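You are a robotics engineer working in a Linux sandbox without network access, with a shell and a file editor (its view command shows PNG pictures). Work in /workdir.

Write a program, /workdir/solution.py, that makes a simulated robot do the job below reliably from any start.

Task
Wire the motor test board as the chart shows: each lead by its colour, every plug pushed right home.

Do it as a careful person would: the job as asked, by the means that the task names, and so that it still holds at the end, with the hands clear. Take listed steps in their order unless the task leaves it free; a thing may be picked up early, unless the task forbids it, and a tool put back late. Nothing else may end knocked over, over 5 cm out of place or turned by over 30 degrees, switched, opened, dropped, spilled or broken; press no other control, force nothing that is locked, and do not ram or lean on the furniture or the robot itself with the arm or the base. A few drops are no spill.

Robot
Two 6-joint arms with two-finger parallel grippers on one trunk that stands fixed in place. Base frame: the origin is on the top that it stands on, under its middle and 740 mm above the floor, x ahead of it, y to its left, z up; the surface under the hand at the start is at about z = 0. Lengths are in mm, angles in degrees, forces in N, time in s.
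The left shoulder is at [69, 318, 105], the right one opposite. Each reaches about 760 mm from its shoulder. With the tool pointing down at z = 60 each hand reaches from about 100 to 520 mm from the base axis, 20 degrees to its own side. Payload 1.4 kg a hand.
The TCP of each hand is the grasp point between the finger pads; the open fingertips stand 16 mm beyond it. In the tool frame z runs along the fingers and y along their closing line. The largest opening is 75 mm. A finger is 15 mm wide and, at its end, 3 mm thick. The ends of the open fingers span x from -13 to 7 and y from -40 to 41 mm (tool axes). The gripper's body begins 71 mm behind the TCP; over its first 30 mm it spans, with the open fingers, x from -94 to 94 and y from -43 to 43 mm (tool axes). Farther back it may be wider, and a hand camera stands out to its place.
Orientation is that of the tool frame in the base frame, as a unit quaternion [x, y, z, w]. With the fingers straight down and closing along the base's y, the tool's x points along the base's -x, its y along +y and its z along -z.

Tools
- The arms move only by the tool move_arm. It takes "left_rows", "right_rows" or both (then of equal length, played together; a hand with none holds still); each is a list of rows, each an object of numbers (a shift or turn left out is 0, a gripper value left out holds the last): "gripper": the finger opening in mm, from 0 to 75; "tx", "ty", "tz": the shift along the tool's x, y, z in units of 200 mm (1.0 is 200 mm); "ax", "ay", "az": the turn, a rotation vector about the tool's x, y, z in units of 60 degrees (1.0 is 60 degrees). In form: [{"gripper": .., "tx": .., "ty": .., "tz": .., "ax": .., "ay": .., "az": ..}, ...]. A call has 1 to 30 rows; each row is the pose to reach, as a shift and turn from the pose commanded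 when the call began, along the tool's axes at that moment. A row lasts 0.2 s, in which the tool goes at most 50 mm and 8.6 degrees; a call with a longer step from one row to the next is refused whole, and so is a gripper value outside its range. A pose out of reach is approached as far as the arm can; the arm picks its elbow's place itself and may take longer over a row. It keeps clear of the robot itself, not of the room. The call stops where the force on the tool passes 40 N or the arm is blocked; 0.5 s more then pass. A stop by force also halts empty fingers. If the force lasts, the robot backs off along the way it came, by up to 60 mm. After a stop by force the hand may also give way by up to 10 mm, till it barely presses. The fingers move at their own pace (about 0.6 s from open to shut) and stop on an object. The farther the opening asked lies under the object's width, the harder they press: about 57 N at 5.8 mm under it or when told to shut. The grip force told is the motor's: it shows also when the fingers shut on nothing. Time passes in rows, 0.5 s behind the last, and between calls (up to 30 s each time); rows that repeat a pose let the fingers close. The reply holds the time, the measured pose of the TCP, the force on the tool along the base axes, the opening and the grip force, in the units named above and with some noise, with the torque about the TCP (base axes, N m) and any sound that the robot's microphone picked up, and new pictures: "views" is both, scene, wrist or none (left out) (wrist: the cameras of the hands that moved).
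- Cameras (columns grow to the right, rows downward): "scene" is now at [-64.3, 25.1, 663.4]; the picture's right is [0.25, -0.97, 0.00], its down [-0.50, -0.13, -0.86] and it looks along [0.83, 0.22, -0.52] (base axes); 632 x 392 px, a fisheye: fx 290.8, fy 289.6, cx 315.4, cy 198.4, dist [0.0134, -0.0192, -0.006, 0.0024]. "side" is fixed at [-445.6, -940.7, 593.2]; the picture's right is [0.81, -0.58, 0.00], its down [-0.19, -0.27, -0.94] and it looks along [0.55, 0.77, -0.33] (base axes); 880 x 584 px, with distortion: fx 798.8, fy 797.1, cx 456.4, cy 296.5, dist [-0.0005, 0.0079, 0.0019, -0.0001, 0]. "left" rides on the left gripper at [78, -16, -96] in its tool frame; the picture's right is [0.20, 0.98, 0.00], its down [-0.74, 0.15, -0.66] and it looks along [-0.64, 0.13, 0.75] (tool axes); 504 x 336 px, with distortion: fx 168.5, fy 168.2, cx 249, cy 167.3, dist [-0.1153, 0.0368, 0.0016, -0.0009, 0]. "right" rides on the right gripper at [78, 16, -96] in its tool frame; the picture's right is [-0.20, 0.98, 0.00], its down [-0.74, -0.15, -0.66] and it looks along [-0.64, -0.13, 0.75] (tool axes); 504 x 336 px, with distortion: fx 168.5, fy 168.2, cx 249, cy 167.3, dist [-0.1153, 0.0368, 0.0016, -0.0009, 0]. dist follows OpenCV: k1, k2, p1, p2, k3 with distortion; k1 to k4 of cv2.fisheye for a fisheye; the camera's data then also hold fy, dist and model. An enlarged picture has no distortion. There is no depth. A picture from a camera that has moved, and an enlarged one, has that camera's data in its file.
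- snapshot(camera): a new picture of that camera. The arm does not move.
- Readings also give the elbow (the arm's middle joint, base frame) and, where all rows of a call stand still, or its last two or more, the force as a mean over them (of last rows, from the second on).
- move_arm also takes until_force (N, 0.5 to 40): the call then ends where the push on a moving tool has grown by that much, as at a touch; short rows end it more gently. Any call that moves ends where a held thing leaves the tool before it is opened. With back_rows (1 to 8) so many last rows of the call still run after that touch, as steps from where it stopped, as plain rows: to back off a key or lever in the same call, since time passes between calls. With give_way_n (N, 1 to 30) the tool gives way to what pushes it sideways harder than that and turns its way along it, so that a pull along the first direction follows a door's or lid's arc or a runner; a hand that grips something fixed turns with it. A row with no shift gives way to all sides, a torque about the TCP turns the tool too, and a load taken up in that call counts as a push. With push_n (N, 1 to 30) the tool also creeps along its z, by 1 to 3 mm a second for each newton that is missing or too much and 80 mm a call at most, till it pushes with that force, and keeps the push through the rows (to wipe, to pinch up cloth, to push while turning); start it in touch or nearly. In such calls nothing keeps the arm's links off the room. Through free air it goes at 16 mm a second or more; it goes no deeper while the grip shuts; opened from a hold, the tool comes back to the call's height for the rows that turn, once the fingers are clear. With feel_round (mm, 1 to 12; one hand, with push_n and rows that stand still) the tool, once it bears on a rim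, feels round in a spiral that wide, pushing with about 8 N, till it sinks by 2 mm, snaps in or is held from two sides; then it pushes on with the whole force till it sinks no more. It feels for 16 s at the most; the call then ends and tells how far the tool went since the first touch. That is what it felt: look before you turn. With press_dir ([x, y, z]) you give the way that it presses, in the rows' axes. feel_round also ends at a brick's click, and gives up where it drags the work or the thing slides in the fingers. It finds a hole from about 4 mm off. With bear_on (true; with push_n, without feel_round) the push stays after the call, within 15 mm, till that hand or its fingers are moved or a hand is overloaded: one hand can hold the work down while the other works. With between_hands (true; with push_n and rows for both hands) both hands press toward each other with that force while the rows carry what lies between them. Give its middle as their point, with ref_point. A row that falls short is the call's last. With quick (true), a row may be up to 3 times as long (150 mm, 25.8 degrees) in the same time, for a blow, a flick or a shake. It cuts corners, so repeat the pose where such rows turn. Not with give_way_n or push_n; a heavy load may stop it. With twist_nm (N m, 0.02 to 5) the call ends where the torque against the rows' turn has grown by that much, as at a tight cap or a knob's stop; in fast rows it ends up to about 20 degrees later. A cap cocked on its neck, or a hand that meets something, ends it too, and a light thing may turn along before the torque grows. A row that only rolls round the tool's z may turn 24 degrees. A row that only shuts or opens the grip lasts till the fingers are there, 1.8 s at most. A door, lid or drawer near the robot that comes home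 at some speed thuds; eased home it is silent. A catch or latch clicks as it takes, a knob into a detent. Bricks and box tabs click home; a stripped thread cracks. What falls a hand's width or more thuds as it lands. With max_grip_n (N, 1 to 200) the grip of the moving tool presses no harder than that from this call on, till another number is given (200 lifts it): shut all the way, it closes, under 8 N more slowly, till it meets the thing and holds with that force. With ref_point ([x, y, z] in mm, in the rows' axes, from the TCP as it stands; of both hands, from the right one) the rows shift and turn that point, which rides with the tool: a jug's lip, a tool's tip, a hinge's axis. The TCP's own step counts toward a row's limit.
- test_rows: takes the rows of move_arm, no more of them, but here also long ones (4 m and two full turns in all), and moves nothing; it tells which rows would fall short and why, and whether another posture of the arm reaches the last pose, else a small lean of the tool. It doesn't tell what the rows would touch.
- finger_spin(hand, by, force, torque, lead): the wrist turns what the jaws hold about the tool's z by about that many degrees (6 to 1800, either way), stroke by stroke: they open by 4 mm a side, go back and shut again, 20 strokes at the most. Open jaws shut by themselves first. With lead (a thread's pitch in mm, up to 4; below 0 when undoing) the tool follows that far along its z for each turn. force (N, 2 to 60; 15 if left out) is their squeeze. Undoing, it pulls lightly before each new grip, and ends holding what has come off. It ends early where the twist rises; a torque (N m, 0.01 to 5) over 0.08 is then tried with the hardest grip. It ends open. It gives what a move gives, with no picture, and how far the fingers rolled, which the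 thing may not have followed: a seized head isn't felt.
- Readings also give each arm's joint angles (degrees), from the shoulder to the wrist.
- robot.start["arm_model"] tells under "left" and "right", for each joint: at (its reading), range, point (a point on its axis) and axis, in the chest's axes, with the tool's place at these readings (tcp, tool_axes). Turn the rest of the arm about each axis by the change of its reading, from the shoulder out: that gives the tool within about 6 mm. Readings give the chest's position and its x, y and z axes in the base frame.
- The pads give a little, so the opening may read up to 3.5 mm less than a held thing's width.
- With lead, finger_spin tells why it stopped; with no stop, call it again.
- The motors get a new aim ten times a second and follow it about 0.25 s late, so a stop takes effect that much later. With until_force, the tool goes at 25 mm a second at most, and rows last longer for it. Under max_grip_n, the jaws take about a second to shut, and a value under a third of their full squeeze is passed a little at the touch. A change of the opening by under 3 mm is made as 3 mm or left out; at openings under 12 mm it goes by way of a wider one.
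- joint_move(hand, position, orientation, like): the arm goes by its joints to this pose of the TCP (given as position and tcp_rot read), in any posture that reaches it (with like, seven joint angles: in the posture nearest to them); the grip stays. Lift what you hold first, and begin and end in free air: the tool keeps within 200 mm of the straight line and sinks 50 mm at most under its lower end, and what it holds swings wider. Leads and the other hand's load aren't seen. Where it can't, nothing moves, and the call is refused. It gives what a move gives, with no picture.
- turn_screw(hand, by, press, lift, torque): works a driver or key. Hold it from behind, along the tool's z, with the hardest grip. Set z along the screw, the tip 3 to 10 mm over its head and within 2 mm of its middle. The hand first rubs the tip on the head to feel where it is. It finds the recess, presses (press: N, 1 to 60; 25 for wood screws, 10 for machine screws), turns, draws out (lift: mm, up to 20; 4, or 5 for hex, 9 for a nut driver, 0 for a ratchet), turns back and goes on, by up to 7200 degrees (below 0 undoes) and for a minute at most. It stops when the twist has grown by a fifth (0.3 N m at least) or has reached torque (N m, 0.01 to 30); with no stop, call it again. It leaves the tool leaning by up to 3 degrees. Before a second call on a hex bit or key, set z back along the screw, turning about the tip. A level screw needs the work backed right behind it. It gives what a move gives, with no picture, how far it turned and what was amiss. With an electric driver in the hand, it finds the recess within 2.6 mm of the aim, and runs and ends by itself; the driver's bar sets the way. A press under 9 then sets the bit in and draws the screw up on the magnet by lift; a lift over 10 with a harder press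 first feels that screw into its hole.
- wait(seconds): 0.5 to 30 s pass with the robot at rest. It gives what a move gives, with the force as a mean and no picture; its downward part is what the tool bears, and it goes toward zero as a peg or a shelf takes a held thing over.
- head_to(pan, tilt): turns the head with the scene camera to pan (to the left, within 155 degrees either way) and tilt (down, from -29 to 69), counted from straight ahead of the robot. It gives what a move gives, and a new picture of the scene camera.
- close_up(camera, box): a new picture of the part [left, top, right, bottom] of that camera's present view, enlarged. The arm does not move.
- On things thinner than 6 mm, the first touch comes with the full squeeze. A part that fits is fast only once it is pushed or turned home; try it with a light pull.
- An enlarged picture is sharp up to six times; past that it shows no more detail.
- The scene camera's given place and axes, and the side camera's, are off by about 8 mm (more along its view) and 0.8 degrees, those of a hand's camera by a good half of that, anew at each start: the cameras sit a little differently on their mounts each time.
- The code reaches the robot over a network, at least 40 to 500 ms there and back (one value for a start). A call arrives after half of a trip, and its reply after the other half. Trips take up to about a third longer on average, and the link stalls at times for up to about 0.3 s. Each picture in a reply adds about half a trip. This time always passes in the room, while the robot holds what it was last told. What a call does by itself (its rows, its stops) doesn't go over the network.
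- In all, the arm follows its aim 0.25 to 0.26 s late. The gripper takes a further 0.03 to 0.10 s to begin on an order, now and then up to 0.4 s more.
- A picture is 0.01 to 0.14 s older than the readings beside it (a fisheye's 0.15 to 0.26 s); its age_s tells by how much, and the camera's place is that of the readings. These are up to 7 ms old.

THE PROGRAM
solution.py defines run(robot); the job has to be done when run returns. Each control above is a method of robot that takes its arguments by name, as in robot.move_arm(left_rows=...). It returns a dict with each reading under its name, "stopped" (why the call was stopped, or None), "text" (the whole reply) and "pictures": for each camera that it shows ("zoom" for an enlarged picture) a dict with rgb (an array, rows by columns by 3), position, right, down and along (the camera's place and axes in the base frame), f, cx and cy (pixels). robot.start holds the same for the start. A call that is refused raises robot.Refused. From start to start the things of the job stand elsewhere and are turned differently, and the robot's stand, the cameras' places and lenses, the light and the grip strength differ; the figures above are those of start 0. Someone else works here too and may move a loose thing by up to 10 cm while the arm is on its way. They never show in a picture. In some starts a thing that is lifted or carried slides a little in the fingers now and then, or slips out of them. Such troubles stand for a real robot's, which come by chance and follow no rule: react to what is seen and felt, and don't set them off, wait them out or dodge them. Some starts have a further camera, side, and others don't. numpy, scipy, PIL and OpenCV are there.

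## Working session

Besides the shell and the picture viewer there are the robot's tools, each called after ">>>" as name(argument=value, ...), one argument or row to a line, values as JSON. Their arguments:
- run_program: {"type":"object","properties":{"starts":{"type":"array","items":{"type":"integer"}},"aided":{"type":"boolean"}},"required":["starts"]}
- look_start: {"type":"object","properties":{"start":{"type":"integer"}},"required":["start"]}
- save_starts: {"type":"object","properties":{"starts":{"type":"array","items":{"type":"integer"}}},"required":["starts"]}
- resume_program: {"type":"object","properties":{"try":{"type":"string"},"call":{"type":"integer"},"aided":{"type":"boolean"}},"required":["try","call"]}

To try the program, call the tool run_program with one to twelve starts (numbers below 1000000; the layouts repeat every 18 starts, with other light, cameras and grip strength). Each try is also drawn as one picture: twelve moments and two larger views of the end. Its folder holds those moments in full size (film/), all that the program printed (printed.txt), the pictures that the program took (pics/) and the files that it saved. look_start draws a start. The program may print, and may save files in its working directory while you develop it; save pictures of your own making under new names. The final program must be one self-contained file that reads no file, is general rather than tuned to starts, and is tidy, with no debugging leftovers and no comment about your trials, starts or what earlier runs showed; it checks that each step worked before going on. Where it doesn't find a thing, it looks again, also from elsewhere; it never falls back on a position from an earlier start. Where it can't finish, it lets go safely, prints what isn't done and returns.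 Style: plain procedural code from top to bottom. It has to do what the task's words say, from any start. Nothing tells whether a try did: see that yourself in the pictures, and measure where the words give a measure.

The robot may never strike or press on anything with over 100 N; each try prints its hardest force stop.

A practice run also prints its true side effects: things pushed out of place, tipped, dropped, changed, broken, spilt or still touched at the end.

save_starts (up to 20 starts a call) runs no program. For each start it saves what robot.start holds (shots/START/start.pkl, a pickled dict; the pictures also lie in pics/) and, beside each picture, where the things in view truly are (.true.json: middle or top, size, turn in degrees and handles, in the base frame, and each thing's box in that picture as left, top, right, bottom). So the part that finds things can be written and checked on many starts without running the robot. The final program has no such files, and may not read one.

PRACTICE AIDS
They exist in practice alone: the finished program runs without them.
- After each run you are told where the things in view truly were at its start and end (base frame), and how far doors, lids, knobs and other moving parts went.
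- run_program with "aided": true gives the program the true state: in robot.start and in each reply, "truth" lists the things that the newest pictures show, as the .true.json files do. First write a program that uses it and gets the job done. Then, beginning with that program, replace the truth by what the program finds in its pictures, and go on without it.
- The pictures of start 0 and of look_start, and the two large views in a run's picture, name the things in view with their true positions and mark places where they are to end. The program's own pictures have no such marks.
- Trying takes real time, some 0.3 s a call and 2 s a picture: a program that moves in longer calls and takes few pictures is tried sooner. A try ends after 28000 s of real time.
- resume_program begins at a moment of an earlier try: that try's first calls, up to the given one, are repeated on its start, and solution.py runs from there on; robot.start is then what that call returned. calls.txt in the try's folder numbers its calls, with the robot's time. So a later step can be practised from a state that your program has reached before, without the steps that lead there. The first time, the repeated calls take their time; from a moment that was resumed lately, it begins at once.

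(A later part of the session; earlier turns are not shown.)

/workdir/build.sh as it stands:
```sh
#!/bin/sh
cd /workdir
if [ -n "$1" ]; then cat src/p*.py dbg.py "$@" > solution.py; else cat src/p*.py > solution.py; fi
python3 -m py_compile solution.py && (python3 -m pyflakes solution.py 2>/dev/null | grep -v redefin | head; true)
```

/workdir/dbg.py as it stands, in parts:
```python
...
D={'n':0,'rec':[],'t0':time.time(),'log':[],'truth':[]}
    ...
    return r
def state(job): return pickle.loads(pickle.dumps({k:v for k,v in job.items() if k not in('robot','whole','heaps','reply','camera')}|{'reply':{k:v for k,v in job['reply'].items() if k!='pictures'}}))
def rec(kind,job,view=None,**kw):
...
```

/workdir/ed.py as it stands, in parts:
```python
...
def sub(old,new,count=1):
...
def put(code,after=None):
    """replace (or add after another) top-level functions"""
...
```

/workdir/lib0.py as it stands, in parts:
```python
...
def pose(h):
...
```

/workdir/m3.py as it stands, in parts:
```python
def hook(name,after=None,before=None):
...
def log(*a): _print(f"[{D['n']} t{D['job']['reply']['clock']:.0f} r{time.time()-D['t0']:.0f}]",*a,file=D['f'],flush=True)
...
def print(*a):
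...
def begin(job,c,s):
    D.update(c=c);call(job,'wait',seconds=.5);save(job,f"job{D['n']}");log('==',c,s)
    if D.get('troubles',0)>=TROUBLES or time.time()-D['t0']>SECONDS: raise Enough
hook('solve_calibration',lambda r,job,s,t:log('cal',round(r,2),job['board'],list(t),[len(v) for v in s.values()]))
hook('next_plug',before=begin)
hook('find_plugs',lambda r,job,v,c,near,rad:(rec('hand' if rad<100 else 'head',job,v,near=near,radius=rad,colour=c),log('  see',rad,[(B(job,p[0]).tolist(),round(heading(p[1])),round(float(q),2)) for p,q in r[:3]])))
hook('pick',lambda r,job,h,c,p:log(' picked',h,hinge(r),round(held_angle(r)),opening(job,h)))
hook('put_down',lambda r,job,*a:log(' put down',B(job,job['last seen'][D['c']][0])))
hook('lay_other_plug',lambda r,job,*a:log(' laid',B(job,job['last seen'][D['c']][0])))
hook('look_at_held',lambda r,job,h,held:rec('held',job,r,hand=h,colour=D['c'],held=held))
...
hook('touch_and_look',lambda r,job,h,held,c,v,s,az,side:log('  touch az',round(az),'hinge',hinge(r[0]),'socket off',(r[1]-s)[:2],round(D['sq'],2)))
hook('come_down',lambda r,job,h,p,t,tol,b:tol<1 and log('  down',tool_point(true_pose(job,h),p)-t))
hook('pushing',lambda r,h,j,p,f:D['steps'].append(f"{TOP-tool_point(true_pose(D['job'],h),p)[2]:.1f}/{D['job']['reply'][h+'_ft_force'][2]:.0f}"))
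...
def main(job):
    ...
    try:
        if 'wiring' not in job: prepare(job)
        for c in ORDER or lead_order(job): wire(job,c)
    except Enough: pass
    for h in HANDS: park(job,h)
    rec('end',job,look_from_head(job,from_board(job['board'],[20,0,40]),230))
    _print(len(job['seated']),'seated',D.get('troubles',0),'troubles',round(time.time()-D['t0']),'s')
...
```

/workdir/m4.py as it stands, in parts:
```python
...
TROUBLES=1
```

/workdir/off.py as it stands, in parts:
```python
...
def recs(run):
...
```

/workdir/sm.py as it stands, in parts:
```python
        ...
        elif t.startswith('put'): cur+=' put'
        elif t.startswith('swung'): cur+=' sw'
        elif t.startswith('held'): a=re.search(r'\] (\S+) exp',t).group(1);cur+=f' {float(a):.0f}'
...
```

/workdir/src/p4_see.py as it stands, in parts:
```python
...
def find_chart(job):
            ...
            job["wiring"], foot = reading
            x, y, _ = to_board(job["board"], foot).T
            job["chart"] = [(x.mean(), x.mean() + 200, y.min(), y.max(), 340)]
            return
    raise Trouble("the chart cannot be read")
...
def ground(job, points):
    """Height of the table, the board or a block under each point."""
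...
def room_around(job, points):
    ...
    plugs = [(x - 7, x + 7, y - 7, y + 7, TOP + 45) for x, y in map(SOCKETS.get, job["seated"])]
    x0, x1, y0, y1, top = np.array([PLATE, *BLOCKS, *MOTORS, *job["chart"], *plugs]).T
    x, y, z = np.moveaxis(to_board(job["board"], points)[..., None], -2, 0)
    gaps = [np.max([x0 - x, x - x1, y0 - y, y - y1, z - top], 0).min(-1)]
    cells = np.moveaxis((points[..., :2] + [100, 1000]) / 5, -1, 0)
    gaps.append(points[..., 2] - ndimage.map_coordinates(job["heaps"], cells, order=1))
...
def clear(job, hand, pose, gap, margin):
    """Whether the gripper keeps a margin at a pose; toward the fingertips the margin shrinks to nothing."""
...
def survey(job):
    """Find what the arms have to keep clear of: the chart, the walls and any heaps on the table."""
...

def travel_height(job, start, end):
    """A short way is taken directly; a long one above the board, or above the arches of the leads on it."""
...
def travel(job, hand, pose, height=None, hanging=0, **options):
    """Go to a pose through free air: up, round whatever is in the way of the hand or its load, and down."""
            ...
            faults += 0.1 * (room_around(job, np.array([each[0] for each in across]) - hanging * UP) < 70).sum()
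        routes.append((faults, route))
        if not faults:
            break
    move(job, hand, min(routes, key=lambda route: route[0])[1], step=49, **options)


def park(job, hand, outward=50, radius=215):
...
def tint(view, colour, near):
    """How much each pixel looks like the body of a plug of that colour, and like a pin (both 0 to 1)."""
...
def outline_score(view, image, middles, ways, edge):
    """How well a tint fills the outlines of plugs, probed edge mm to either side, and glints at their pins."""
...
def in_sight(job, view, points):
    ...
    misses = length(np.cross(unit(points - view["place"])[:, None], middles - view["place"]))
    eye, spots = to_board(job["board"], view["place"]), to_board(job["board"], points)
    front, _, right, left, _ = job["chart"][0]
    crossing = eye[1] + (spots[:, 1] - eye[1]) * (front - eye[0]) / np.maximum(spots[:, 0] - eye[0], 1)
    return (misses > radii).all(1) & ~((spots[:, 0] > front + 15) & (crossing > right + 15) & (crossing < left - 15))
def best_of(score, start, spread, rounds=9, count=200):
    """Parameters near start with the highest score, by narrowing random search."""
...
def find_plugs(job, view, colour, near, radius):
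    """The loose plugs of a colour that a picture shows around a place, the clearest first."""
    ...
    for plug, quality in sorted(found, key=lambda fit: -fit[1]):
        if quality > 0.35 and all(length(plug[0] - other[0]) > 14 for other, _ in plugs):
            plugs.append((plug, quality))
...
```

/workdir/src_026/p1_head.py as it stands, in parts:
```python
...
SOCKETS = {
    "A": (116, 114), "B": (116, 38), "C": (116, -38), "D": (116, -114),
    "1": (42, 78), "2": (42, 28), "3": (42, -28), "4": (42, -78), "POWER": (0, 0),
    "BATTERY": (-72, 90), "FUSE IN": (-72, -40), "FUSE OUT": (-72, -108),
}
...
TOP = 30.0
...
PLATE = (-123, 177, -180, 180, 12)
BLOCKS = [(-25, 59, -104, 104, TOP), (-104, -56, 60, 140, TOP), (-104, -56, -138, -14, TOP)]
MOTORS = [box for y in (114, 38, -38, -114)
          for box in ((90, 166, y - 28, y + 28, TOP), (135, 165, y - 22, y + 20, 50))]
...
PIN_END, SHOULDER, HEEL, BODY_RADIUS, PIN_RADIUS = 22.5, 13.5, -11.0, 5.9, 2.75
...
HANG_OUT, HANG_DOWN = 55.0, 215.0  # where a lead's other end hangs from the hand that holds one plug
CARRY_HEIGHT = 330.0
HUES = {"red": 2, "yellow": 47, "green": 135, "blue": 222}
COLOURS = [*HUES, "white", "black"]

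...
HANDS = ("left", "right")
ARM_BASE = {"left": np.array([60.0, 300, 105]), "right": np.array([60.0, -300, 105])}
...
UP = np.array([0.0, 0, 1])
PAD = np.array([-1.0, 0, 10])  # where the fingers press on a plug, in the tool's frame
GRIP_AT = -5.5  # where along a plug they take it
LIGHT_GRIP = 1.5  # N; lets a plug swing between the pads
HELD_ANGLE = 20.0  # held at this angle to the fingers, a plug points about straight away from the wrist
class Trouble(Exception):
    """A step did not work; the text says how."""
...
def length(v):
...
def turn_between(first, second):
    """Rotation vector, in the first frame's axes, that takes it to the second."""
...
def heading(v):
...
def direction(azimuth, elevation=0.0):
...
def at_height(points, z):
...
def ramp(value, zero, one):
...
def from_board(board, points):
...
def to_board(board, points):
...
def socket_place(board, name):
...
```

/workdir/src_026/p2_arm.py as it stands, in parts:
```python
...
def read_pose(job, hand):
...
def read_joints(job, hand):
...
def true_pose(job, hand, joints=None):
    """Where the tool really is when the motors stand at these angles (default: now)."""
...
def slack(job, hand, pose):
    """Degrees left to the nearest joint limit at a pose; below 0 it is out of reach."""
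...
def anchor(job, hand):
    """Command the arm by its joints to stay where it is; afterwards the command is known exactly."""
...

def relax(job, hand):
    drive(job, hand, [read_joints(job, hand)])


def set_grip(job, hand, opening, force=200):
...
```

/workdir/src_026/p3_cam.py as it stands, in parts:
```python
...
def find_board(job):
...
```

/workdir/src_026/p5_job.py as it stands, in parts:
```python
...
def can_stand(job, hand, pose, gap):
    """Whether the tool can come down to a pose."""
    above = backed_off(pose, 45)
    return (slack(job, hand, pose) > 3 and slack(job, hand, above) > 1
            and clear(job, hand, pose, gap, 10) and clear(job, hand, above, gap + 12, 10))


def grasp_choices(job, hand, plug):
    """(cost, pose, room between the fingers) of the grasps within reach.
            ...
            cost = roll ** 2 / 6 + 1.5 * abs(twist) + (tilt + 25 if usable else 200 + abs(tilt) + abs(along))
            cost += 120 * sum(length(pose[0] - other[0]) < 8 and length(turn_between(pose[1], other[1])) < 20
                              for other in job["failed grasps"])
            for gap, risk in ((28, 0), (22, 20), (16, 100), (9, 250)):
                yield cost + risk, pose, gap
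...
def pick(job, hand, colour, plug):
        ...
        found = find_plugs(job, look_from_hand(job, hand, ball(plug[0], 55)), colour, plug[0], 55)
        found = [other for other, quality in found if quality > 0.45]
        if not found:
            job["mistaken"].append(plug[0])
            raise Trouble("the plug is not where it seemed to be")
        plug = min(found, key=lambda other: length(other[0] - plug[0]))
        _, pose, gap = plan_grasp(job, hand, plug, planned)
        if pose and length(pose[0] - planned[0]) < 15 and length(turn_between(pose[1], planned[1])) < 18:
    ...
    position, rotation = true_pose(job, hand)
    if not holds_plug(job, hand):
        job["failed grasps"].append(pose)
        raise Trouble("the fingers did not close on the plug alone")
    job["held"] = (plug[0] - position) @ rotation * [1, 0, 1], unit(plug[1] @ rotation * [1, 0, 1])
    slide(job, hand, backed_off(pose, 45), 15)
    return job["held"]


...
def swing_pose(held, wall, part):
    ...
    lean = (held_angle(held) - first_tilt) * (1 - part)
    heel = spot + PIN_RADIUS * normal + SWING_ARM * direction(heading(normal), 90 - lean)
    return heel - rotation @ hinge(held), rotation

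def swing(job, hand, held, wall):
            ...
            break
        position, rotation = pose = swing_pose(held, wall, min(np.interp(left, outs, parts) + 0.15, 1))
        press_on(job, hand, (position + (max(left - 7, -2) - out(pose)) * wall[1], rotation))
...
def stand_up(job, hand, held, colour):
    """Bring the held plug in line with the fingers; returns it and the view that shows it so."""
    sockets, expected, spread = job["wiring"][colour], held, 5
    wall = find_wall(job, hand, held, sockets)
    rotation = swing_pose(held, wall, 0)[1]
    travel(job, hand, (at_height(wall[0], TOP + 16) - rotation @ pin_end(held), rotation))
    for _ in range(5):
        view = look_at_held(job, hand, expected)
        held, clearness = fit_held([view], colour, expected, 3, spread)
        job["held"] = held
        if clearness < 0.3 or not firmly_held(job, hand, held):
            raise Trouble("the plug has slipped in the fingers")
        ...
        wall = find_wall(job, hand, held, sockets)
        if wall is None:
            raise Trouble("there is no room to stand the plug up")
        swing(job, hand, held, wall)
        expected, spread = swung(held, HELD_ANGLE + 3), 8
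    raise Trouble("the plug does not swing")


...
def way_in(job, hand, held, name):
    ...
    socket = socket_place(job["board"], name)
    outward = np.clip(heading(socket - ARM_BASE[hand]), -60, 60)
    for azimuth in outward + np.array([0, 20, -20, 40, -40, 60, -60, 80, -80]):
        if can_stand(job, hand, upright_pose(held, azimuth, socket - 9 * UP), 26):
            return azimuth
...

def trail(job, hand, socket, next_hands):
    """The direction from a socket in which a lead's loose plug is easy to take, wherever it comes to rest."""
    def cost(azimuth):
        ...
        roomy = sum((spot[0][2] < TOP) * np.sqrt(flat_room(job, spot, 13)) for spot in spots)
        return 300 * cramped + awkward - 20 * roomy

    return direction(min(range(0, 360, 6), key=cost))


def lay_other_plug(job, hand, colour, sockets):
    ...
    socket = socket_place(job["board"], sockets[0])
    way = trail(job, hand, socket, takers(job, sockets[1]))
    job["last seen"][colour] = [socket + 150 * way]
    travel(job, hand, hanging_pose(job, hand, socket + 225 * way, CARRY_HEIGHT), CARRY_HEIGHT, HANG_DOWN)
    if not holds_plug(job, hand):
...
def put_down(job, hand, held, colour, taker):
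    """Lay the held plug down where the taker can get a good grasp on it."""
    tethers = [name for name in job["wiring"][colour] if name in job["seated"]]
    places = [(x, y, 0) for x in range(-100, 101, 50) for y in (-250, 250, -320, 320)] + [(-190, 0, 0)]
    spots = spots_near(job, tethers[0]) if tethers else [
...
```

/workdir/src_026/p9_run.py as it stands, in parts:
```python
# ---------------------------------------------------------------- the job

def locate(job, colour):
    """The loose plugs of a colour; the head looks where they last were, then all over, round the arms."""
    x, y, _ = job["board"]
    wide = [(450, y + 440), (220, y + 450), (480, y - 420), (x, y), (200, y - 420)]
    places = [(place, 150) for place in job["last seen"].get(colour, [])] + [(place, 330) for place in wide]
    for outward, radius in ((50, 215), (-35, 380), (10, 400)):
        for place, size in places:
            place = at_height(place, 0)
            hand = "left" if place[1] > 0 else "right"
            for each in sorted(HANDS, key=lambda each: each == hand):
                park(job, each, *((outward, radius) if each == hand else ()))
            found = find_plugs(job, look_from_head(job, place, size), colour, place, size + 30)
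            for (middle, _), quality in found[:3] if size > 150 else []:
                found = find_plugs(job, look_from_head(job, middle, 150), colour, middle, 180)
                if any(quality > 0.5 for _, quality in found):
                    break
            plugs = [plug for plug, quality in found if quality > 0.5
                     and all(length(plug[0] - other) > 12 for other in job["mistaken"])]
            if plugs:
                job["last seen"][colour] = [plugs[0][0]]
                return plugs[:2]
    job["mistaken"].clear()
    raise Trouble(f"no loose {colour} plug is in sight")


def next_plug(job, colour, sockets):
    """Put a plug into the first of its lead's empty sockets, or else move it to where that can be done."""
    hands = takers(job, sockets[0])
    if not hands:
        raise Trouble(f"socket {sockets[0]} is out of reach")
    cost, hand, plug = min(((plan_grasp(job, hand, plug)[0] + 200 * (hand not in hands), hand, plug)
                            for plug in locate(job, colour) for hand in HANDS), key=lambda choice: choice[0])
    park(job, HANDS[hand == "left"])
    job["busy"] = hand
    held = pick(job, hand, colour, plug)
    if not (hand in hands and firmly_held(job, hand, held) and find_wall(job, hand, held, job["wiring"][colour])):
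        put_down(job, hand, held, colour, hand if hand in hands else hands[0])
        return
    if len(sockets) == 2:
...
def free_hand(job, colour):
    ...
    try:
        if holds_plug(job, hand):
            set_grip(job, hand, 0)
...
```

```bash
cd /workdir && cat > e2.py <<'E'
from ed import *
sub('quality > 0.35 and all','quality > 0.42 and all')
# ---- chart in its own frame
sub('''            x, y, _ = to_board(job["board"], foot).T
            job["chart"] = [(x.mean(), x.mean() + 200, y.min(), y.max(), 340)]
''','''            x, y, _ = to_board(job["board"], foot).T
            job["chart"] = (job["board"], (x.mean(), x.mean() + 200, y.min(), y.max(), 340))
''')
put('''def outside_boxes(frame, boxes, points):
    """How far each point is from the nearest of some boxes, which stand in a frame like the board's."""
    x0, x1, y0, y1, top = np.array(boxes).T
    x, y, z = np.moveaxis(to_board(frame, points)[..., None], -2, 0)
    return np.max([x0 - x, x - x1, y0 - y, y - y1, z - top], 0).min(-1)
''','ground')
sub('''    x0, x1, y0, y1, top = np.array([PLATE, *BLOCKS, *MOTORS, *job["chart"], *plugs]).T
    x, y, z = np.moveaxis(to_board(job["board"], points)[..., None], -2, 0)
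    gaps = [np.max([x0 - x, x - x1, y0 - y, y - y1, z - top], 0).min(-1)]
''','''    gaps = [outside_boxes(job["board"], [PLATE, *BLOCKS, *MOTORS, *plugs], points)]
    if job["chart"]:
        gaps.append(outside_boxes(job["chart"][0], job["chart"][1:], points))
''')
sub('''    eye, spots = to_board(job["board"], view["place"]), to_board(job["board"], points)
    front, _, right, left, _ = job["chart"][0]
''','''    frame, (front, _, right, left, _) = job["chart"]
    eye, spots = to_board(frame, view["place"]), to_board(frame, points)
''')
# ---- tether
sub('''        routes.append((faults, route))
        if not faults:
            break
    move(job, hand, min(routes, key=lambda route: route[0])[1], step=49, **options)
''','''        routes.append((faults, route))
        if not faults or job["tether"] is not None:
            break
    move(job, hand, on_tether(job, min(routes, key=lambda route: route[0])[1]), step=49, **options)
''')
put('''def on_tether(job, route):
    """A route drawn in so far that the held lead stays slack, if its other end is plugged in."""
    if job["tether"] is None:
        return route
    ways = np.array([position for position, _ in route]) - job["tether"]
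    reach = np.maximum(np.linspace(*length(ways[[0, -1]]), len(ways)), SLACK_LEAD)
    ways *= np.minimum(reach / length(ways), 1)[:, None]
    return [(job["tether"] + way, rotation) for way, (_, rotation) in zip(ways, route)]
''','travel_height')
sub('CARRY_HEIGHT = 330.0\n','CARRY_HEIGHT = 330.0\nSLACK_LEAD = 195.0  # up to this distance between its plugs, a lead does not pull\n')
sub('GRIP_AT = -5.5','GRIP_AT = -6.5')
open('src/p4_see.py','a').write('''
# ---------------------------------------------------------------- watching the board

def look_at_board(job):
    """The head's view of the board, and an image of it in which shade counts for less than colour."""
    view = look_from_head(job, from_board(job["board"], [20, 0, TOP]), 250)
    image = cv2.GaussianBlur(np.log(view["rgb"] + 15), (0, 0), 1.2)
    return view, image - np.float32(0.6) * image.mean(2, keepdims=True)


def remember_board(job):
    """Note what the board looks like, point by point."""
    view, image = look_at_board(job)
    points = level_grid((PLATE[0] - 9, PLATE[2] - 9), (PLATE[1] + 9, PLATE[3] + 9), 4, 0).reshape(-1, 3)
    points += np.random.default_rng(0).uniform(-2, 2, points.shape)
    points[:, 2] = ground(job, from_board(job["board"], points))
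    job["looks"] = points, sample(image, to_pixel(view, from_board(job["board"], points)))


def track_board(job):
    """Follow the board if it has been shifted; returns the head's view of it."""
    view, image = look_at_board(job)
    board = job["board"]
    for every, spread, rounds, count in ((13, [60, 60, 10], 11, 200), (1, [1.5, 1.5, 0.5], 6, 50)):
        points, colours = (each[::every] for each in job["looks"])

        def likeness(boards):
            seen = sample(image, to_pixel(view, np.array([from_board(each, points) for each in boards])))
            return 1 - ramp(length(seen - colours), 0, 0.25).mean(1)

        board, _ = best_of(likeness, board, spread, rounds, count)
    before, after = likeness([job["board"], board])
    if after > max(before + 0.01, 0.3):
        job["board"] = board
    return view


def inspect(job):
    """With the hands out of the way, see where the board is and whether a plug has come out again."""
    for hand in HANDS:
        park(job, hand)
    view = track_board(job)
    for name, colour in list(job["seated"].items()):
        socket = socket_place(job["board"], name)
        disc = disc_middle(view, socket)
        standing = outline_score(view, tint(view, colour, socket), socket[None] + SHOULDER * UP, -UP[None], 2)[0]
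        if disc is not None and length(disc - socket) < 3 and standing < 0.25:
            print(f"{colour} lead: the plug has come out of socket {name}")
            del job["seated"][name]

''')
# ---- picking
sub('''            cost += 120 * sum(length(pose[0] - other[0]) < 8 and length(turn_between(pose[1], other[1])) < 20
                              for other in job["failed grasps"])
''','''            cost += sum(150 if length(turn_between(pose[1], rotation)) < 20 else 80
                        for place, rotation in job["failed grasps"] if length(plug[0] - place) < 8)
''')
sub('''    above = backed_off(pose, 45)
    return (slack(job, hand, pose) > 3 and slack(job, hand, above) > 1
            and clear(job, hand, pose, gap, 10) and clear(job, hand, above, gap + 12, 10))
''','''    above = backed_off(pose, 45)
    # A tool that leans to one side lands on its lower finger and sinks as it shuts.
    landed = (pose[0] + (gap / 2 - 2) * abs(pose[1][2, 1]) * UP, pose[1])
    return (slack(job, hand, pose) > 3 and slack(job, hand, above) > 1
            and clear(job, hand, landed, gap, 10) and clear(job, hand, above, gap + 12, 10))
''')
put('''def holds_lead(job, hand):
    return 1.5 < opening(job, hand) < 12
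''','holds_plug')
sub('''        found = [other for other, quality in found if quality > 0.45]
''','')
sub('''        plug = min(found, key=lambda other: length(other[0] - plug[0]))
''','''        plug, _ = min(found, key=lambda other: length(other[0][0] - plug[0]) - 60 * other[1])
''')
sub('''    if not holds_plug(job, hand):
        job["failed grasps"].append(pose)
''','''    if not holds_lead(job, hand):
        job["failed grasps"].append((plug[0], pose[1]))
''')
sub('''    relax(job, hand)
    set_grip(job, hand, 26)
''','''    relax(job, hand)
    set_grip(job, hand, 26)
    job["tether"] = None
''')
sub('''    slide(job, hand, backed_off(pose, 45), 15)
    return job["held"]
''','''    for name in filled_sockets(job, colour):
        job["tether"] = socket_place(job["board"], name) + 45 * UP
    slide(job, hand, backed_off(pose, 45), 15)
    return job["held"]
''')
sub('''    tethers = [name for name in job["wiring"][colour] if name in job["seated"]]
''','''    tethers = filled_sockets(job, colour)
''')
# ---- swing
sub('direction(heading(normal), 90 - lean)\n','direction(heading(normal), 90 - lean) - lean / 25 * UP\n')
sub('parts) + 0.15, 1))','parts) + 0.08, 1))')
sub('''    sockets, expected, spread = job["wiring"][colour], held, 5
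''','''    sockets, expected, spread = job["wiring"][colour], held, 8
''')
sub('''- rotation @ pin_end(held), rotation))
    for _ in range(5):
        view = look_at_held(job, hand, expected)
        held, clearness = fit_held([view], colour, expected, 3, spread)
''','''- rotation @ pin_end(held), rotation))
    track_board(job)
    for swings_left in range(3, -1, -1):
        view = look_at_held(job, hand, expected)
        held, clearness = fit_held([view], colour, expected, 3, 8)
''')
sub('''    sockets, expected, spread = job["wiring"][colour], held, 8
''','''    sockets, expected = job["wiring"][colour], held
''')
sub('''        if wall is None:
            raise Trouble("there is no room to stand the plug up")
        swing(job, hand, held, wall)
        expected, spread = swung(held, HELD_ANGLE + 3), 8
    raise Trouble("the plug does not swing")
''','''        if wall is None or not swings_left:
            break
        swing(job, hand, held, wall)
        expected = swung(held, HELD_ANGLE + 4)
    raise Trouble("the plug cannot be stood up")
''')
# ---- pulling out
put('''def usual_hold():
    return swung((PAD - GRIP_AT * direction(0), direction(0)), HELD_ANGLE)


def takers(job, name):
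    """The hands that can push a plug into a socket."""
    return [hand for hand in HANDS if way_in(job, hand, usual_hold(), name) is not None]
''','way_in')
sub('''    outward = np.clip(heading(socket - ARM_BASE[hand]), -60, 60)
''','''    outward = np.clip(heading(socket - ARM_BASE[hand]), -60, 60)
    job = dict(job, seated=set(job["seated"]) - {name})
''')
put('''def pull_out(job, hand, name):
    """Take a plug out of its socket again; returns the plug in the tool's frame."""
    socket, azimuth = socket_place(job["board"], name), way_in(job, hand, usual_hold(), name)
    held = job["held"] = (usual_hold()[0] + [2.5, 0, -6], usual_hold()[1])
    position, rotation = pose = upright_pose(held, azimuth, socket - 8.5 * UP)
    travel(job, hand, (position + 14 * UP - 28 * direction(azimuth), rotation), grip=30)
    slide(job, hand, (position + 8 * UP, rotation), 10)
    come_down(job, hand, PAD, tool_point(pose, PAD), 1.3, 0)
    set_grip(job, hand, 0)
    if not holds_plug(job, hand):
        raise Trouble(f"the fingers did not close on the plug in socket {name}")
    job["sounds"].clear()
    joints = read_joints(job, hand)
    for force in (7, 11, 14, 17, 20, 24):
        drive(job, hand, [pushing(hand, joints, pin_end(held), force * UP)], step=10)
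        if "pop" in job["sounds"] or sunk(job, hand, held) < -8:
            del job["seated"][name]
            slide(job, hand, (position + 40 * UP, rotation), 15)
            return held
    let_go(job, hand)
    raise Trouble(f"the plug does not come out of socket {name}")
''','plug_in')
sub('''        return 300 * cramped + awkward - 20 * roomy

    return direction(min(range(0, 360, 6), key=cost))
''','''        tried = sum(length(spots[1][0] - place) < 50 for place in earlier)
        return 300 * cramped + awkward - 20 * roomy + 120 * tried

    return direction(min(range(0, 360, 6), key=cost))
''')
sub('def trail(job, hand, socket, next_hands):','def trail(job, hand, socket, next_hands, earlier):')
sub('''takers(job, sockets[1]))
    job["last seen"][colour] = [socket + 150 * way]
''','''takers(job, sockets[1]), job["trails"].setdefault(colour, []))
    job["trails"][colour].append(socket + 150 * way)
    job["last seen"][colour] = [socket + 150 * way]
''')
open('src/p9_run.py','w').write('''
# ---------------------------------------------------------------- the job

def empty_sockets(job, colour):
    """The sockets that a lead has yet to go into, the outer one first."""
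    return sorted(set(job["wiring"][colour]) - set(job["seated"]), key=lambda name: -length(SOCKETS[name]))


def filled_sockets(job, colour):
    return [name for name in job["wiring"][colour] if name in job["seated"]]


def locate(job, colour):
    """The loose plugs of a colour; the head looks where they last were, then all over, round the arms."""
    x, y, _ = job["board"]
    tethers = [socket_place(job["board"], name) for name in filled_sockets(job, colour)]
    wide = tethers or [(450, y + 440), (220, y + 450), (480, y - 420), (x, y), (200, y - 420)]
    places = [(place, 150) for place in job["last seen"].get(colour, [])] + [(place, 330) for place in wide]

    def look(place, size):
        found = find_plugs(job, look_from_head(job, place, size), colour, place, size + 30)
        return [plug for plug, quality in found if quality > 0.6 * found[0][1]
                and all(length(plug[0] - other) > 12 for other in job["mistaken"])
                and all(length(plug[0] - tether) < 280 for tether in tethers)]

    for outward, radius in ((50, 215), (-35, 380), (10, 400))[:2 if tethers else 3]:
        for place, size in places:
            hand = "left" if place[1] > 0 else "right"
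            for each in sorted(HANDS, key=lambda each: each == hand):
                park(job, each, *((outward, radius) if each == hand else ()))
            plugs = look(at_height(place, 0), size)
            if size > 150:
                plugs = next(filter(None, (look(middle, 150) for middle, _ in plugs[:3])), [])
            if plugs:
                job["last seen"][colour] = [plugs[0][0]]
                return plugs[:2 - len(tethers)]
    job["mistaken"].clear()
    return []


def take_plug(job, colour, stuck):
    """Get a plug of a lead into a hand: a loose one or, to lay the lead afresh, the one that is plugged in."""
    hands, filled = takers(job, empty_sockets(job, colour)[0]), filled_sockets(job, colour)
    choices = [(plan_grasp(job, hand, plug)[0], hand, plug)
               for plug in ([] if filled and stuck else locate(job, colour)) for hand in HANDS]
    choices = [choice for choice in choices if choice[0] < (400 if filled else np.inf)]
    if choices:
        _, hand, plug = min(choices, key=lambda choice: choice[0] + 200 * (choice[1] not in hands))
    elif filled and takers(job, filled[0]):
        hand = min(takers(job, filled[0]), key=lambda each: length(socket_place(job["board"], filled[0]) - ARM_BASE[each]))
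    else:
        raise Trouble("no loose plug is in sight and within reach")
    park(job, HANDS[hand == "left"])
    job["busy"] = hand
    return hand, pick(job, hand, colour, plug) if choices else pull_out(job, hand, filled[0])


def next_plug(job, colour, stuck):
    """Put a plug into the first of its lead's empty sockets, or else move it to where that can be done."""
    hand, held = take_plug(job, colour, stuck)
    sockets = empty_sockets(job, colour)
    hands = takers(job, sockets[0]) or [hand]
    if not (hand in hands and firmly_held(job, hand, held) and find_wall(job, hand, held, job["wiring"][colour])):
        put_down(job, hand, held, colour, hand if hand in hands else hands[0])
        return
    if len(sockets) == 2:
        lay_other_plug(job, hand, colour, sockets)
    held, view = stand_up(job, hand, held, colour)
    plug_in(job, hand, held, colour, view, sockets[0])
    job["seated"][sockets[0]] = colour
    job["tries"] = 0
    let_go(job, hand)


def free_hand(job, colour):
    """After a mishap, put down whatever the busy hand holds and draw it off."""
    hand = job["busy"]
    job["last seen"][colour] = [true_pose(job, hand)[0], *job["last seen"].get(colour, [])[:1]]
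    with contextlib.suppress(Trouble):
        if holds_lead(job, hand):
            set_grip(job, hand, 0)
            put_down(job, hand, job["held"], colour, hand)
            return
    with contextlib.suppress(Trouble):
        let_go(job, hand)


def wire(job, colour):
    """Plug in both ends of a lead, trying again after each mishap."""
    job["tries"] = 0
    for _ in range(14):
        try:
            if not empty_sockets(job, colour):
                return
            inspect(job)
            job["tries"] += 1
            next_plug(job, colour, job["tries"] % 5 == 0)
        except Trouble as trouble:
            print(f"{colour} lead: {trouble}")
            free_hand(job, colour)


def new_job(robot):
    job = {"robot": robot, "reply": robot.start, "whole": robot.start["pictures"], "sounds": [],
           "seated": {}, "last seen": {}, "trails": {}, "mistaken": [], "failed grasps": [],
           "busy": "left", "held": usual_hold(), "tether": None,
           "wiring": {}, "chart": None, "walls": [], "heaps": np.zeros((200, 400))}
    job["eye"] = as_view(job["whole"]["scene"])["place"]
    job["command"] = {hand: read_joints(job, hand) for hand in HANDS}
    job["camera"] = {hand: in_frame(as_view(job["whole"][hand]), read_pose(job, hand)) for hand in HANDS}
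    return job


def prepare(job):
    """Find the board, read the chart and calibrate; returns whether all that worked."""
    cameras = ("scene",) + HANDS
    job.update(offset=dict.fromkeys(HANDS, np.zeros(6)), shift=dict.fromkeys(HANDS, np.zeros(3)),
               mount=dict.fromkeys(cameras, np.zeros(6)), balance={camera: np.ones(3) for camera in cameras})
    try:
        find_board(job)
        for hand in HANDS:
            park(job, hand)
            anchor(job, hand)
        survey(job)
        calibrate(job)
        survey(job)
        remember_board(job)
    except Trouble as trouble:
        print(f"Getting ready: {trouble}")
        return False
    return True


def lead_order(job):
    """Far sockets before near ones, and inner before outer."""
    first = {colour: SOCKETS[names[0]] for colour, names in job["wiring"].items()}
    return sorted(first, key=lambda colour: (-first[colour][0], abs(first[colour][1])))


def run(robot):
    job = new_job(robot)
    if not any(prepare(job) for _ in range(3)):
        print("Not done: no lead is plugged in.")
        return
    for _ in range(3):
        for colour in lead_order(job):
            wire(job, colour)
        with contextlib.suppress(Trouble):
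            inspect(job)
        missing = [f"{colour} into {name}" for colour in job["wiring"] for name in empty_sockets(job, colour)]
        if not missing:
            print("The board is wired as the chart shows.")
            return
    print("Not done: " + ", ".join(missing) + ".")
''')
E
python3 e2.py && python3 - <<'E'
s=open('/workdir/m3.py').read()
s=s.replace("log('==',c,s)","log('==',c,empty_sockets(job,c),'stuck'*s)")
s=s.replace("hook('next_plug',before=begin)","""hook('next_plug',before=begin)
hook('track_board',lambda r,job:(D['b'] is job['board'] or log('  board moved',job['board']-D['b']),rec('board',job,r)),lambda job:D.update(b=job['board']))
hook('pull_out',lambda r,job,h,n:log(' pulled',h,n,*D['steps']),lambda *a:D.update(steps=[]))
hook('set_grip',lambda r,job,h,o,force=200:o==0 and force==200 and traceback.extract_stack()[-3].name in('pick','pull_out') and log('  shut',opening(job,h),tool_point(true_pose(job,h),PAD)-D['aim']))
hook('free_hand',before=lambda job,c:log('  free',opening(job,job['busy']),*D.get('steps',[])))""")
s=s.replace("lambda r,job,h,p,t,tol,b:tol<1 and","lambda r,job,h,p,t,tol,b:D.update(aim=t) or tol<1 and")
s=s.replace("if 'wiring' not in job: prepare(job)","""if not job['wiring']: prepare(job)
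        if 'looks' not in job: job['chart']=(job['board'],job['chart'][0]);[park(job,h) for h in HANDS];remember_board(job)""")
s=s.replace("    for h in HANDS: park(job,h)\n    rec('end'","    if holds_lead(job,job['busy']): let_go(job,job['busy'])\n    inspect(job)\n    rec('end'")
s=s.replace("if k not in('robot','whole'","if k not in('looks','robot','whole'")
open('/workdir/m3.py','w').write(s)
s=open('/workdir/dbg.py').read().replace("if k not in('robot','whole'","if k not in('looks','robot','whole'");open('/workdir/dbg.py','w').write(s)
s=open('/workdir/sm.py').read()
s=s.replace("        elif t.startswith('swung')","        elif t.startswith('pulled'): cur+=' PULL'\n        elif t.startswith('board moved'): cur+=' BOARD'+t[11:]\n        elif t.startswith('swung')");open('/workdir/sm.py','w').write(s)
E
./build.sh m3.py; cat > t5.py <<'E'
from off import *
for a,b in(('026_start9','029'),('026_start9','026_start9')):
    r0=[r for r in recs(a) if r['kind']=='end'][0];r1=[r for r in recs(b) if r['kind']=='end'][0]
    job=r0['job'];look_from_head=lambda *a:r0['view'];remember_board(job);b0=job['board'].copy()
    look_from_head=lambda *a:r1['view']
    for off in ([0,0,0],[70,70,10],[-30,-90,-15],[2,0,0],[1,0,0]):
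        job['board']=b0+off;t=time.time();track_board(job);print(off,job['board']-b0,round(time.time()-t,2),socket_place(job['board'],'B'))
E
OMP_NUM_THREADS=1 python3 t5.py
```

```text
Traceback (most recent call last):
  File "<string>", line 221, in call
KeyError: 'robot'

During handling of the above exception, another exception occurred:

Traceback (most recent call last):
  File "/workdir/t5.py", line 4, in <module>
    job=r0['job'];look_from_head=lambda *a:r0['view'];remember_board(job);b0=job['board'].copy()
                                                      ~~~~~~~~~~~~~~^^^^^
  File "<string>", line 1028, in remember_board
  File "<string>", line 1021, in look_at_board
  File "<string>", line 427, in look_from_head
  File "<string>", line 222, in call
KeyError: 'robot'
```

```bash
cd /workdir && sed -i 's/look_from_head=lambda/off.look_from_head=lambda/; s/^from off import \*/from off import *\nimport off/; s/for off in/for o in/; s/b0+off;/b0+o;/; s/print(off,/print(o,/' t5.py && OMP_NUM_THREADS=1 python3 t5.py; cat mock.py
```

```text
[0, 0, 0] [-43.1 -89.9 -25. ] 0.28 [ 411.2 -116.7   30. ]
[70, 70, 10] [70. 70. 10.] 0.28 [512.  115.5  30. ]
[-30, -90, -15] [-43.1 -89.9 -25. ] 0.29 [ 411.2 -116.7   30. ]
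[2, 0, 0] [-43.1 -89.8 -25. ] 0.27 [ 411.2 -116.7   30. ]
[1, 0, 0] [-43.1 -89.8 -25. ] 0.3 [ 411.2 -116.7   30. ]
[0, 0, 0] [0. 0. 0.] 0.25 [450.   25.8  30. ]
[70, 70, 10] [ 0. -0.  0.] 0.25 [450.   25.8  30. ]
[-30, -90, -15] [-0. -0.  0.] 0.25 [450.   25.9  30. ]
[2, 0, 0] [0. 0. 0.] 0.25 [450.   25.8  30. ]
[1, 0, 0] [-0. -0.  0.] 0.26 [450.   25.8  30. ]
# kinematic smoke test: python3 mock.py [run prefix]
import sys,io,os
exec(open('off.py').read())
class Mock:
    class Refused(Exception): pass
    def __init__(s,job): s.job=job;s.r=dict(job['reply']);s.start=s.r;s.n=0;s.bad=0
    def rep(s,**k): s.n+=1;return dict(s.r,stopped=None,**{'text':''}|k)
    def put(s,h,p,R):
        s.r[h+'_position']=p;s.r[h+'_tcp_rot']=Rotation.from_matrix(R).as_quat()
    def move_arm(s,left_rows=None,right_rows=None,**k):
        h='left' if left_rows else 'right';rows=left_rows or right_rows;s.r['clock']+=.2*len(rows)+.7
        s.put(h,*pose_of(h,s.job['command'][h]))
        if 'gripper' in rows[0]: s.r[h+'_opening']=max(10.5,rows[0]['gripper'])
        return s.rep(text='heard: snap')
    def joint_move(s,hand,position,orientation,like): s.put(hand,position,Rotation.from_quat(orientation).as_matrix());return s.rep()
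    def wait(s,**k): return s.rep()
    def head_to(s,**k): return s.rep(pictures=s.job['whole'])
    def close_up(s,camera,box): return s.rep(pictures={'zoom':s.job['whole'][camera]})
def touch_and_look(job,h,held,c,v,s,az,side): travel(job,h,upright_pose(held,az,s+12*UP));return held,s
_find,_fit,_put,_lay,_pick=find_plugs,fit_held,put_down,lay_other_plug,pick
def find_plugs(job,view,c,near,rad):
    _find(job,view,c,near,min(rad,60));return [(p,1) for p in W[c] if length(p[0]-near)<rad+100]
def fit_held(v,c,held,*a): _fit(v,c,held,*a);return held,.5
def put_down(job,h,held,c,t):
    _put(job,h,held,c,t);p=job['last seen'][c][0];W[c]=[(p,unit(at_height(true_pose(job,h)[1]@held[1],0)))];out.append(f'put{to_board(job["board"],p)[:2].astype(int)}')
def lay_other_plug(job,h,c,s):
    _lay(job,h,c,s);p=job['last seen'][c][0];W[c]=[(p,unit(at_height(p-socket_place(job['board'],s[0]),0)))];out.append(f'lay{to_board(job["board"],p)[:2].astype(int)}')
def pick(job,h,c,p):
    held=_pick(job,h,c,p);out.append(f'{h[0]}{held_angle(held):.0f}');return held
for d in sorted(glob.glob('runs/'+sys.argv[1]+'*')):
    job,_=pickle.load(open(min(glob.glob(d+'/job*.pkl'),key=lambda f:int(f.split('job')[1][:-4])),'rb'))
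    job['robot']=Mock(job);job['robot'].start=dict(job['reply'],pictures=job['whole'])
    for k,v in new_job(job['robot']).items(): job.setdefault(k,v)
    import json
    T=sum((json.load(open(f))['things'] for f in glob.glob(f"shots/{int(d.split('start')[1])%18}/pics/*scene.true.json")),[]);W={}
    for c in COLOURS:
        l=[np.array(t['centre']) for t in T if t['name']==c+' lead'][0];P=[np.array(t['centre']) for t in T if t['name']==c+' plug'] or [l+[0,82,3]]
        W[c]=[(p,unit(at_height(np.mean(P,0)-l,0))) for p in P]
    t0=time.time();out=[]
    for c in lead_order(job): out.append('| '+c);wire(job,c)
    print(d[5:],job['board'],len(job['seated']),round(job['reply']['clock']),f'cpu {time.time()-t0:.0f}',*out)
```

```bash
cd /workdir && python3 - <<'E'
s=open('mock.py').read()
s=s.replace("    import json\n","    import json\n    if isinstance(job['chart'],list): job['chart']=(job['board'],job['chart'][0])\n    remember_board(job)\n")
s=s.replace("for d in sorted(glob","""_np,_tb=next_plug,track_board;once=set()
def track_board(job): b=job['board'];v=_tb(job);job['board']=b;return v
def next_plug(job,c,s):
    s=len(sys.argv)>2 and bool(filled_sockets(job,c)) and (d,c) not in once
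    if s: once.add((d,c));out.append('PULL')
    _np(job,c,s)
for d in sorted(glob""")
s=s.replace("text='heard: snap'","text='heard: pop' if sys._getframe(3).f_code.co_name=='pull_out' else 'heard: snap'")
open('mock.py','w').write(s)
E
OMP_NUM_THREADS=1 python3 mock.py 026_start0 1 & OMP_NUM_THREADS=1 python3 mock.py 026_start6 1; wait
cat > m5.py <<'E'
_np=next_plug;once=set()
def next_plug(job,c,s):
    f=bool(filled_sockets(job,c)) and c not in once
    if f: once.add(c)
    _np(job,c,s or f)
ORDER=['black','red','white'];TROUBLES=6;SECONDS=1300
E
./build.sh m3.py m5.py
```

```text
blue lead: the plug has come out of socket A
blue lead: the plug has come out of socket A
blue lead: the plug has come out of socket A
blue lead: the plug has come out of socket A
blue lead: the plug has come out of socket A
blue lead: the plug has come out of socket A
blue lead: the plug has come out of socket A
blue lead: the plug has come out of socket A
blue lead: the plug has come out of socket A
blue lead: the plug has come out of socket A
blue lead: the plug has come out of socket A
blue lead: the plug has come out of socket A
blue lead: the plug has come out of socket A
blue lead: the plug has come out of socket A
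white lead: the plug has come out of socket 4
black lead: the plug has come out of socket POWER
red lead: the plug has come out of socket BATTERY
red lead: the plug has come out of socket BATTERY
red lead: the plug has come out of socket BATTERY
red lead: the plug has come out of socket BATTERY
red lead: the plug has come out of socket BATTERY
red lead: the plug has come out of socket BATTERY
red lead: the plug has come out of socket BATTERY
red lead: the plug has come out of socket BATTERY
red lead: the plug has come out of socket BATTERY
red lead: the plug has come out of socket BATTERY
red lead: the plug has come out of socket BATTERY
red lead: the plug has come out of socket BATTERY
red lead: the plug has come out of socket BATTERY
026_start6 [324.8 -68.1   0.9] 7 2918 cpu 124 | yellow l84 lay[ 43 169] PULL lay[ 43 169] r67 | green r65 lay[  38 -166] PULL lay[  38 -166] r70 | blue l66 lay[ 87 261] l71 lay[ 43 245] r67 lay[149 260] l65 lay[-25 162] r65 lay[ 87 261] l71 lay[ 43 245] r67 lay[149 260] l65 lay[  6 216] r66 lay[-25 162] r65 lay[ 87 261] l71 lay[ 43 245] r67 lay[149 260] l65 lay[  6 216] r66 lay[193 242] | white r-45 put[  99 -320] r66 lay[  52 -250] PULL lay[  97 -262] r65 | black l65 lay[-221 -105] PULL lay[ -58 -257] r64 | red l62 lay[-23 231] l64 lay[-194    3] l66 lay[-162  -29] r61 lay[-115  233] l61 lay[-23 231] l64 lay[-194    3] l66 lay[-162  -29] r61 lay[-158  212] l61 lay[ 18 209] l65 lay[-23 231] l64 lay[-194    3] l66 lay[-69 239] l63 lay[-191  180] l61 lay[-162  -29]
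yellow lead: the plug has come out of socket B
yellow lead: the plug has come out of socket B
yellow lead: the plug has come out of socket B
yellow lead: the plug has come out of socket B
yellow lead: the plug has come out of socket B
yellow lead: no loose plug is in sight and within reach
yellow lead: no loose plug is in sight and within reach
yellow lead: no loose plug is in sight and within reach
yellow lead: no loose plug is in sight and within reach
yellow lead: no loose plug is in sight and within reach
yellow lead: no loose plug is in sight and within reach
yellow lead: no loose plug is in sight and within reach
yellow lead: no loose plug is in sight and within reach
yellow lead: no loose plug is in sight and within reach
green lead: the plug has come out of socket 3
white lead: the plug has come out of socket D
white lead: the plug has come out of socket D
white lead: the plug has come out of socket D
white lead: the plug has come out of socket D
white lead: the plug has come out of socket D
white lead: the plug has come out of socket D
white lead: the plug has come out of socket D
white lead: the plug has come out of socket D
white lead: the plug has come out of socket D
white lead: the plug has come out of socket D
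white lead: the plug has come out of socket D
white lead: the plug has come out of socket D
white lead: the plug has come out of socket D
black lead: the plug has come out of socket POWER
red lead: the plug has come out of socket BATTERY
red lead: the plug has come out of socket BATTERY
red lead: the plug has come out of socket BATTERY
red lead: the plug has come out of socket BATTERY
red lead: the plug has come out of socket BATTERY
red lead: the plug has come out of socket BATTERY
red lead: the plug has come out of socket BATTERY
red lead: the plug has come out of socket BATTERY
red lead: the plug has come out of socket BATTERY
red lead: the plug has come out of socket BATTERY
red lead: the plug has come out of socket BATTERY
red lead: the plug has come out of socket BATTERY
red lead: the plug has come out of socket BATTERY
026_start0 [322.4 201.5  -0.2] 5 3164 cpu 195 | yellow l91 lay[ 27 158] l64 lay[ 69 180] l65 lay[ 15 149] l63 lay[ 69 180] l65 lay[ 16 -73] | green r66 put[-100 -320] l66 lay[  28 -159] PULL lay[  28 -159] l66 | blue l94 lay[ 99 263] PULL lay[ 54 250] l65 | white r66 put[-100 -320] l66 lay[  55 -251] l67 lay[  16 -225] l66 lay[ -26 -160] l71 lay[  55 -251] l67 lay[  16 -225] l66 lay[ -26 -160] l71 lay[  55 -251] l67 lay[  16 -225] l66 lay[ -26 -160] l71 lay[  55 -251] l67 lay[  16 -225] l66 lay[ -26 -160] l71 lay[  55 -251] | black l91 lay[-218  -77] PULL lay[-171 -219] l66 | red l84 lay[-118  232] l64 lay[-118  232] l64 lay[-118  232] l64 lay[-160  210] l62 lay[-183  -10] l61 lay[-118  232] l64 lay[-160  210] l62 lay[-183  -10] l61 lay[-118  232] l64 lay[-160  210] l62 lay[-183  -10] l61 lay[ 39 190] l82 lay[  2 220] l68 lay[-41 236]
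```

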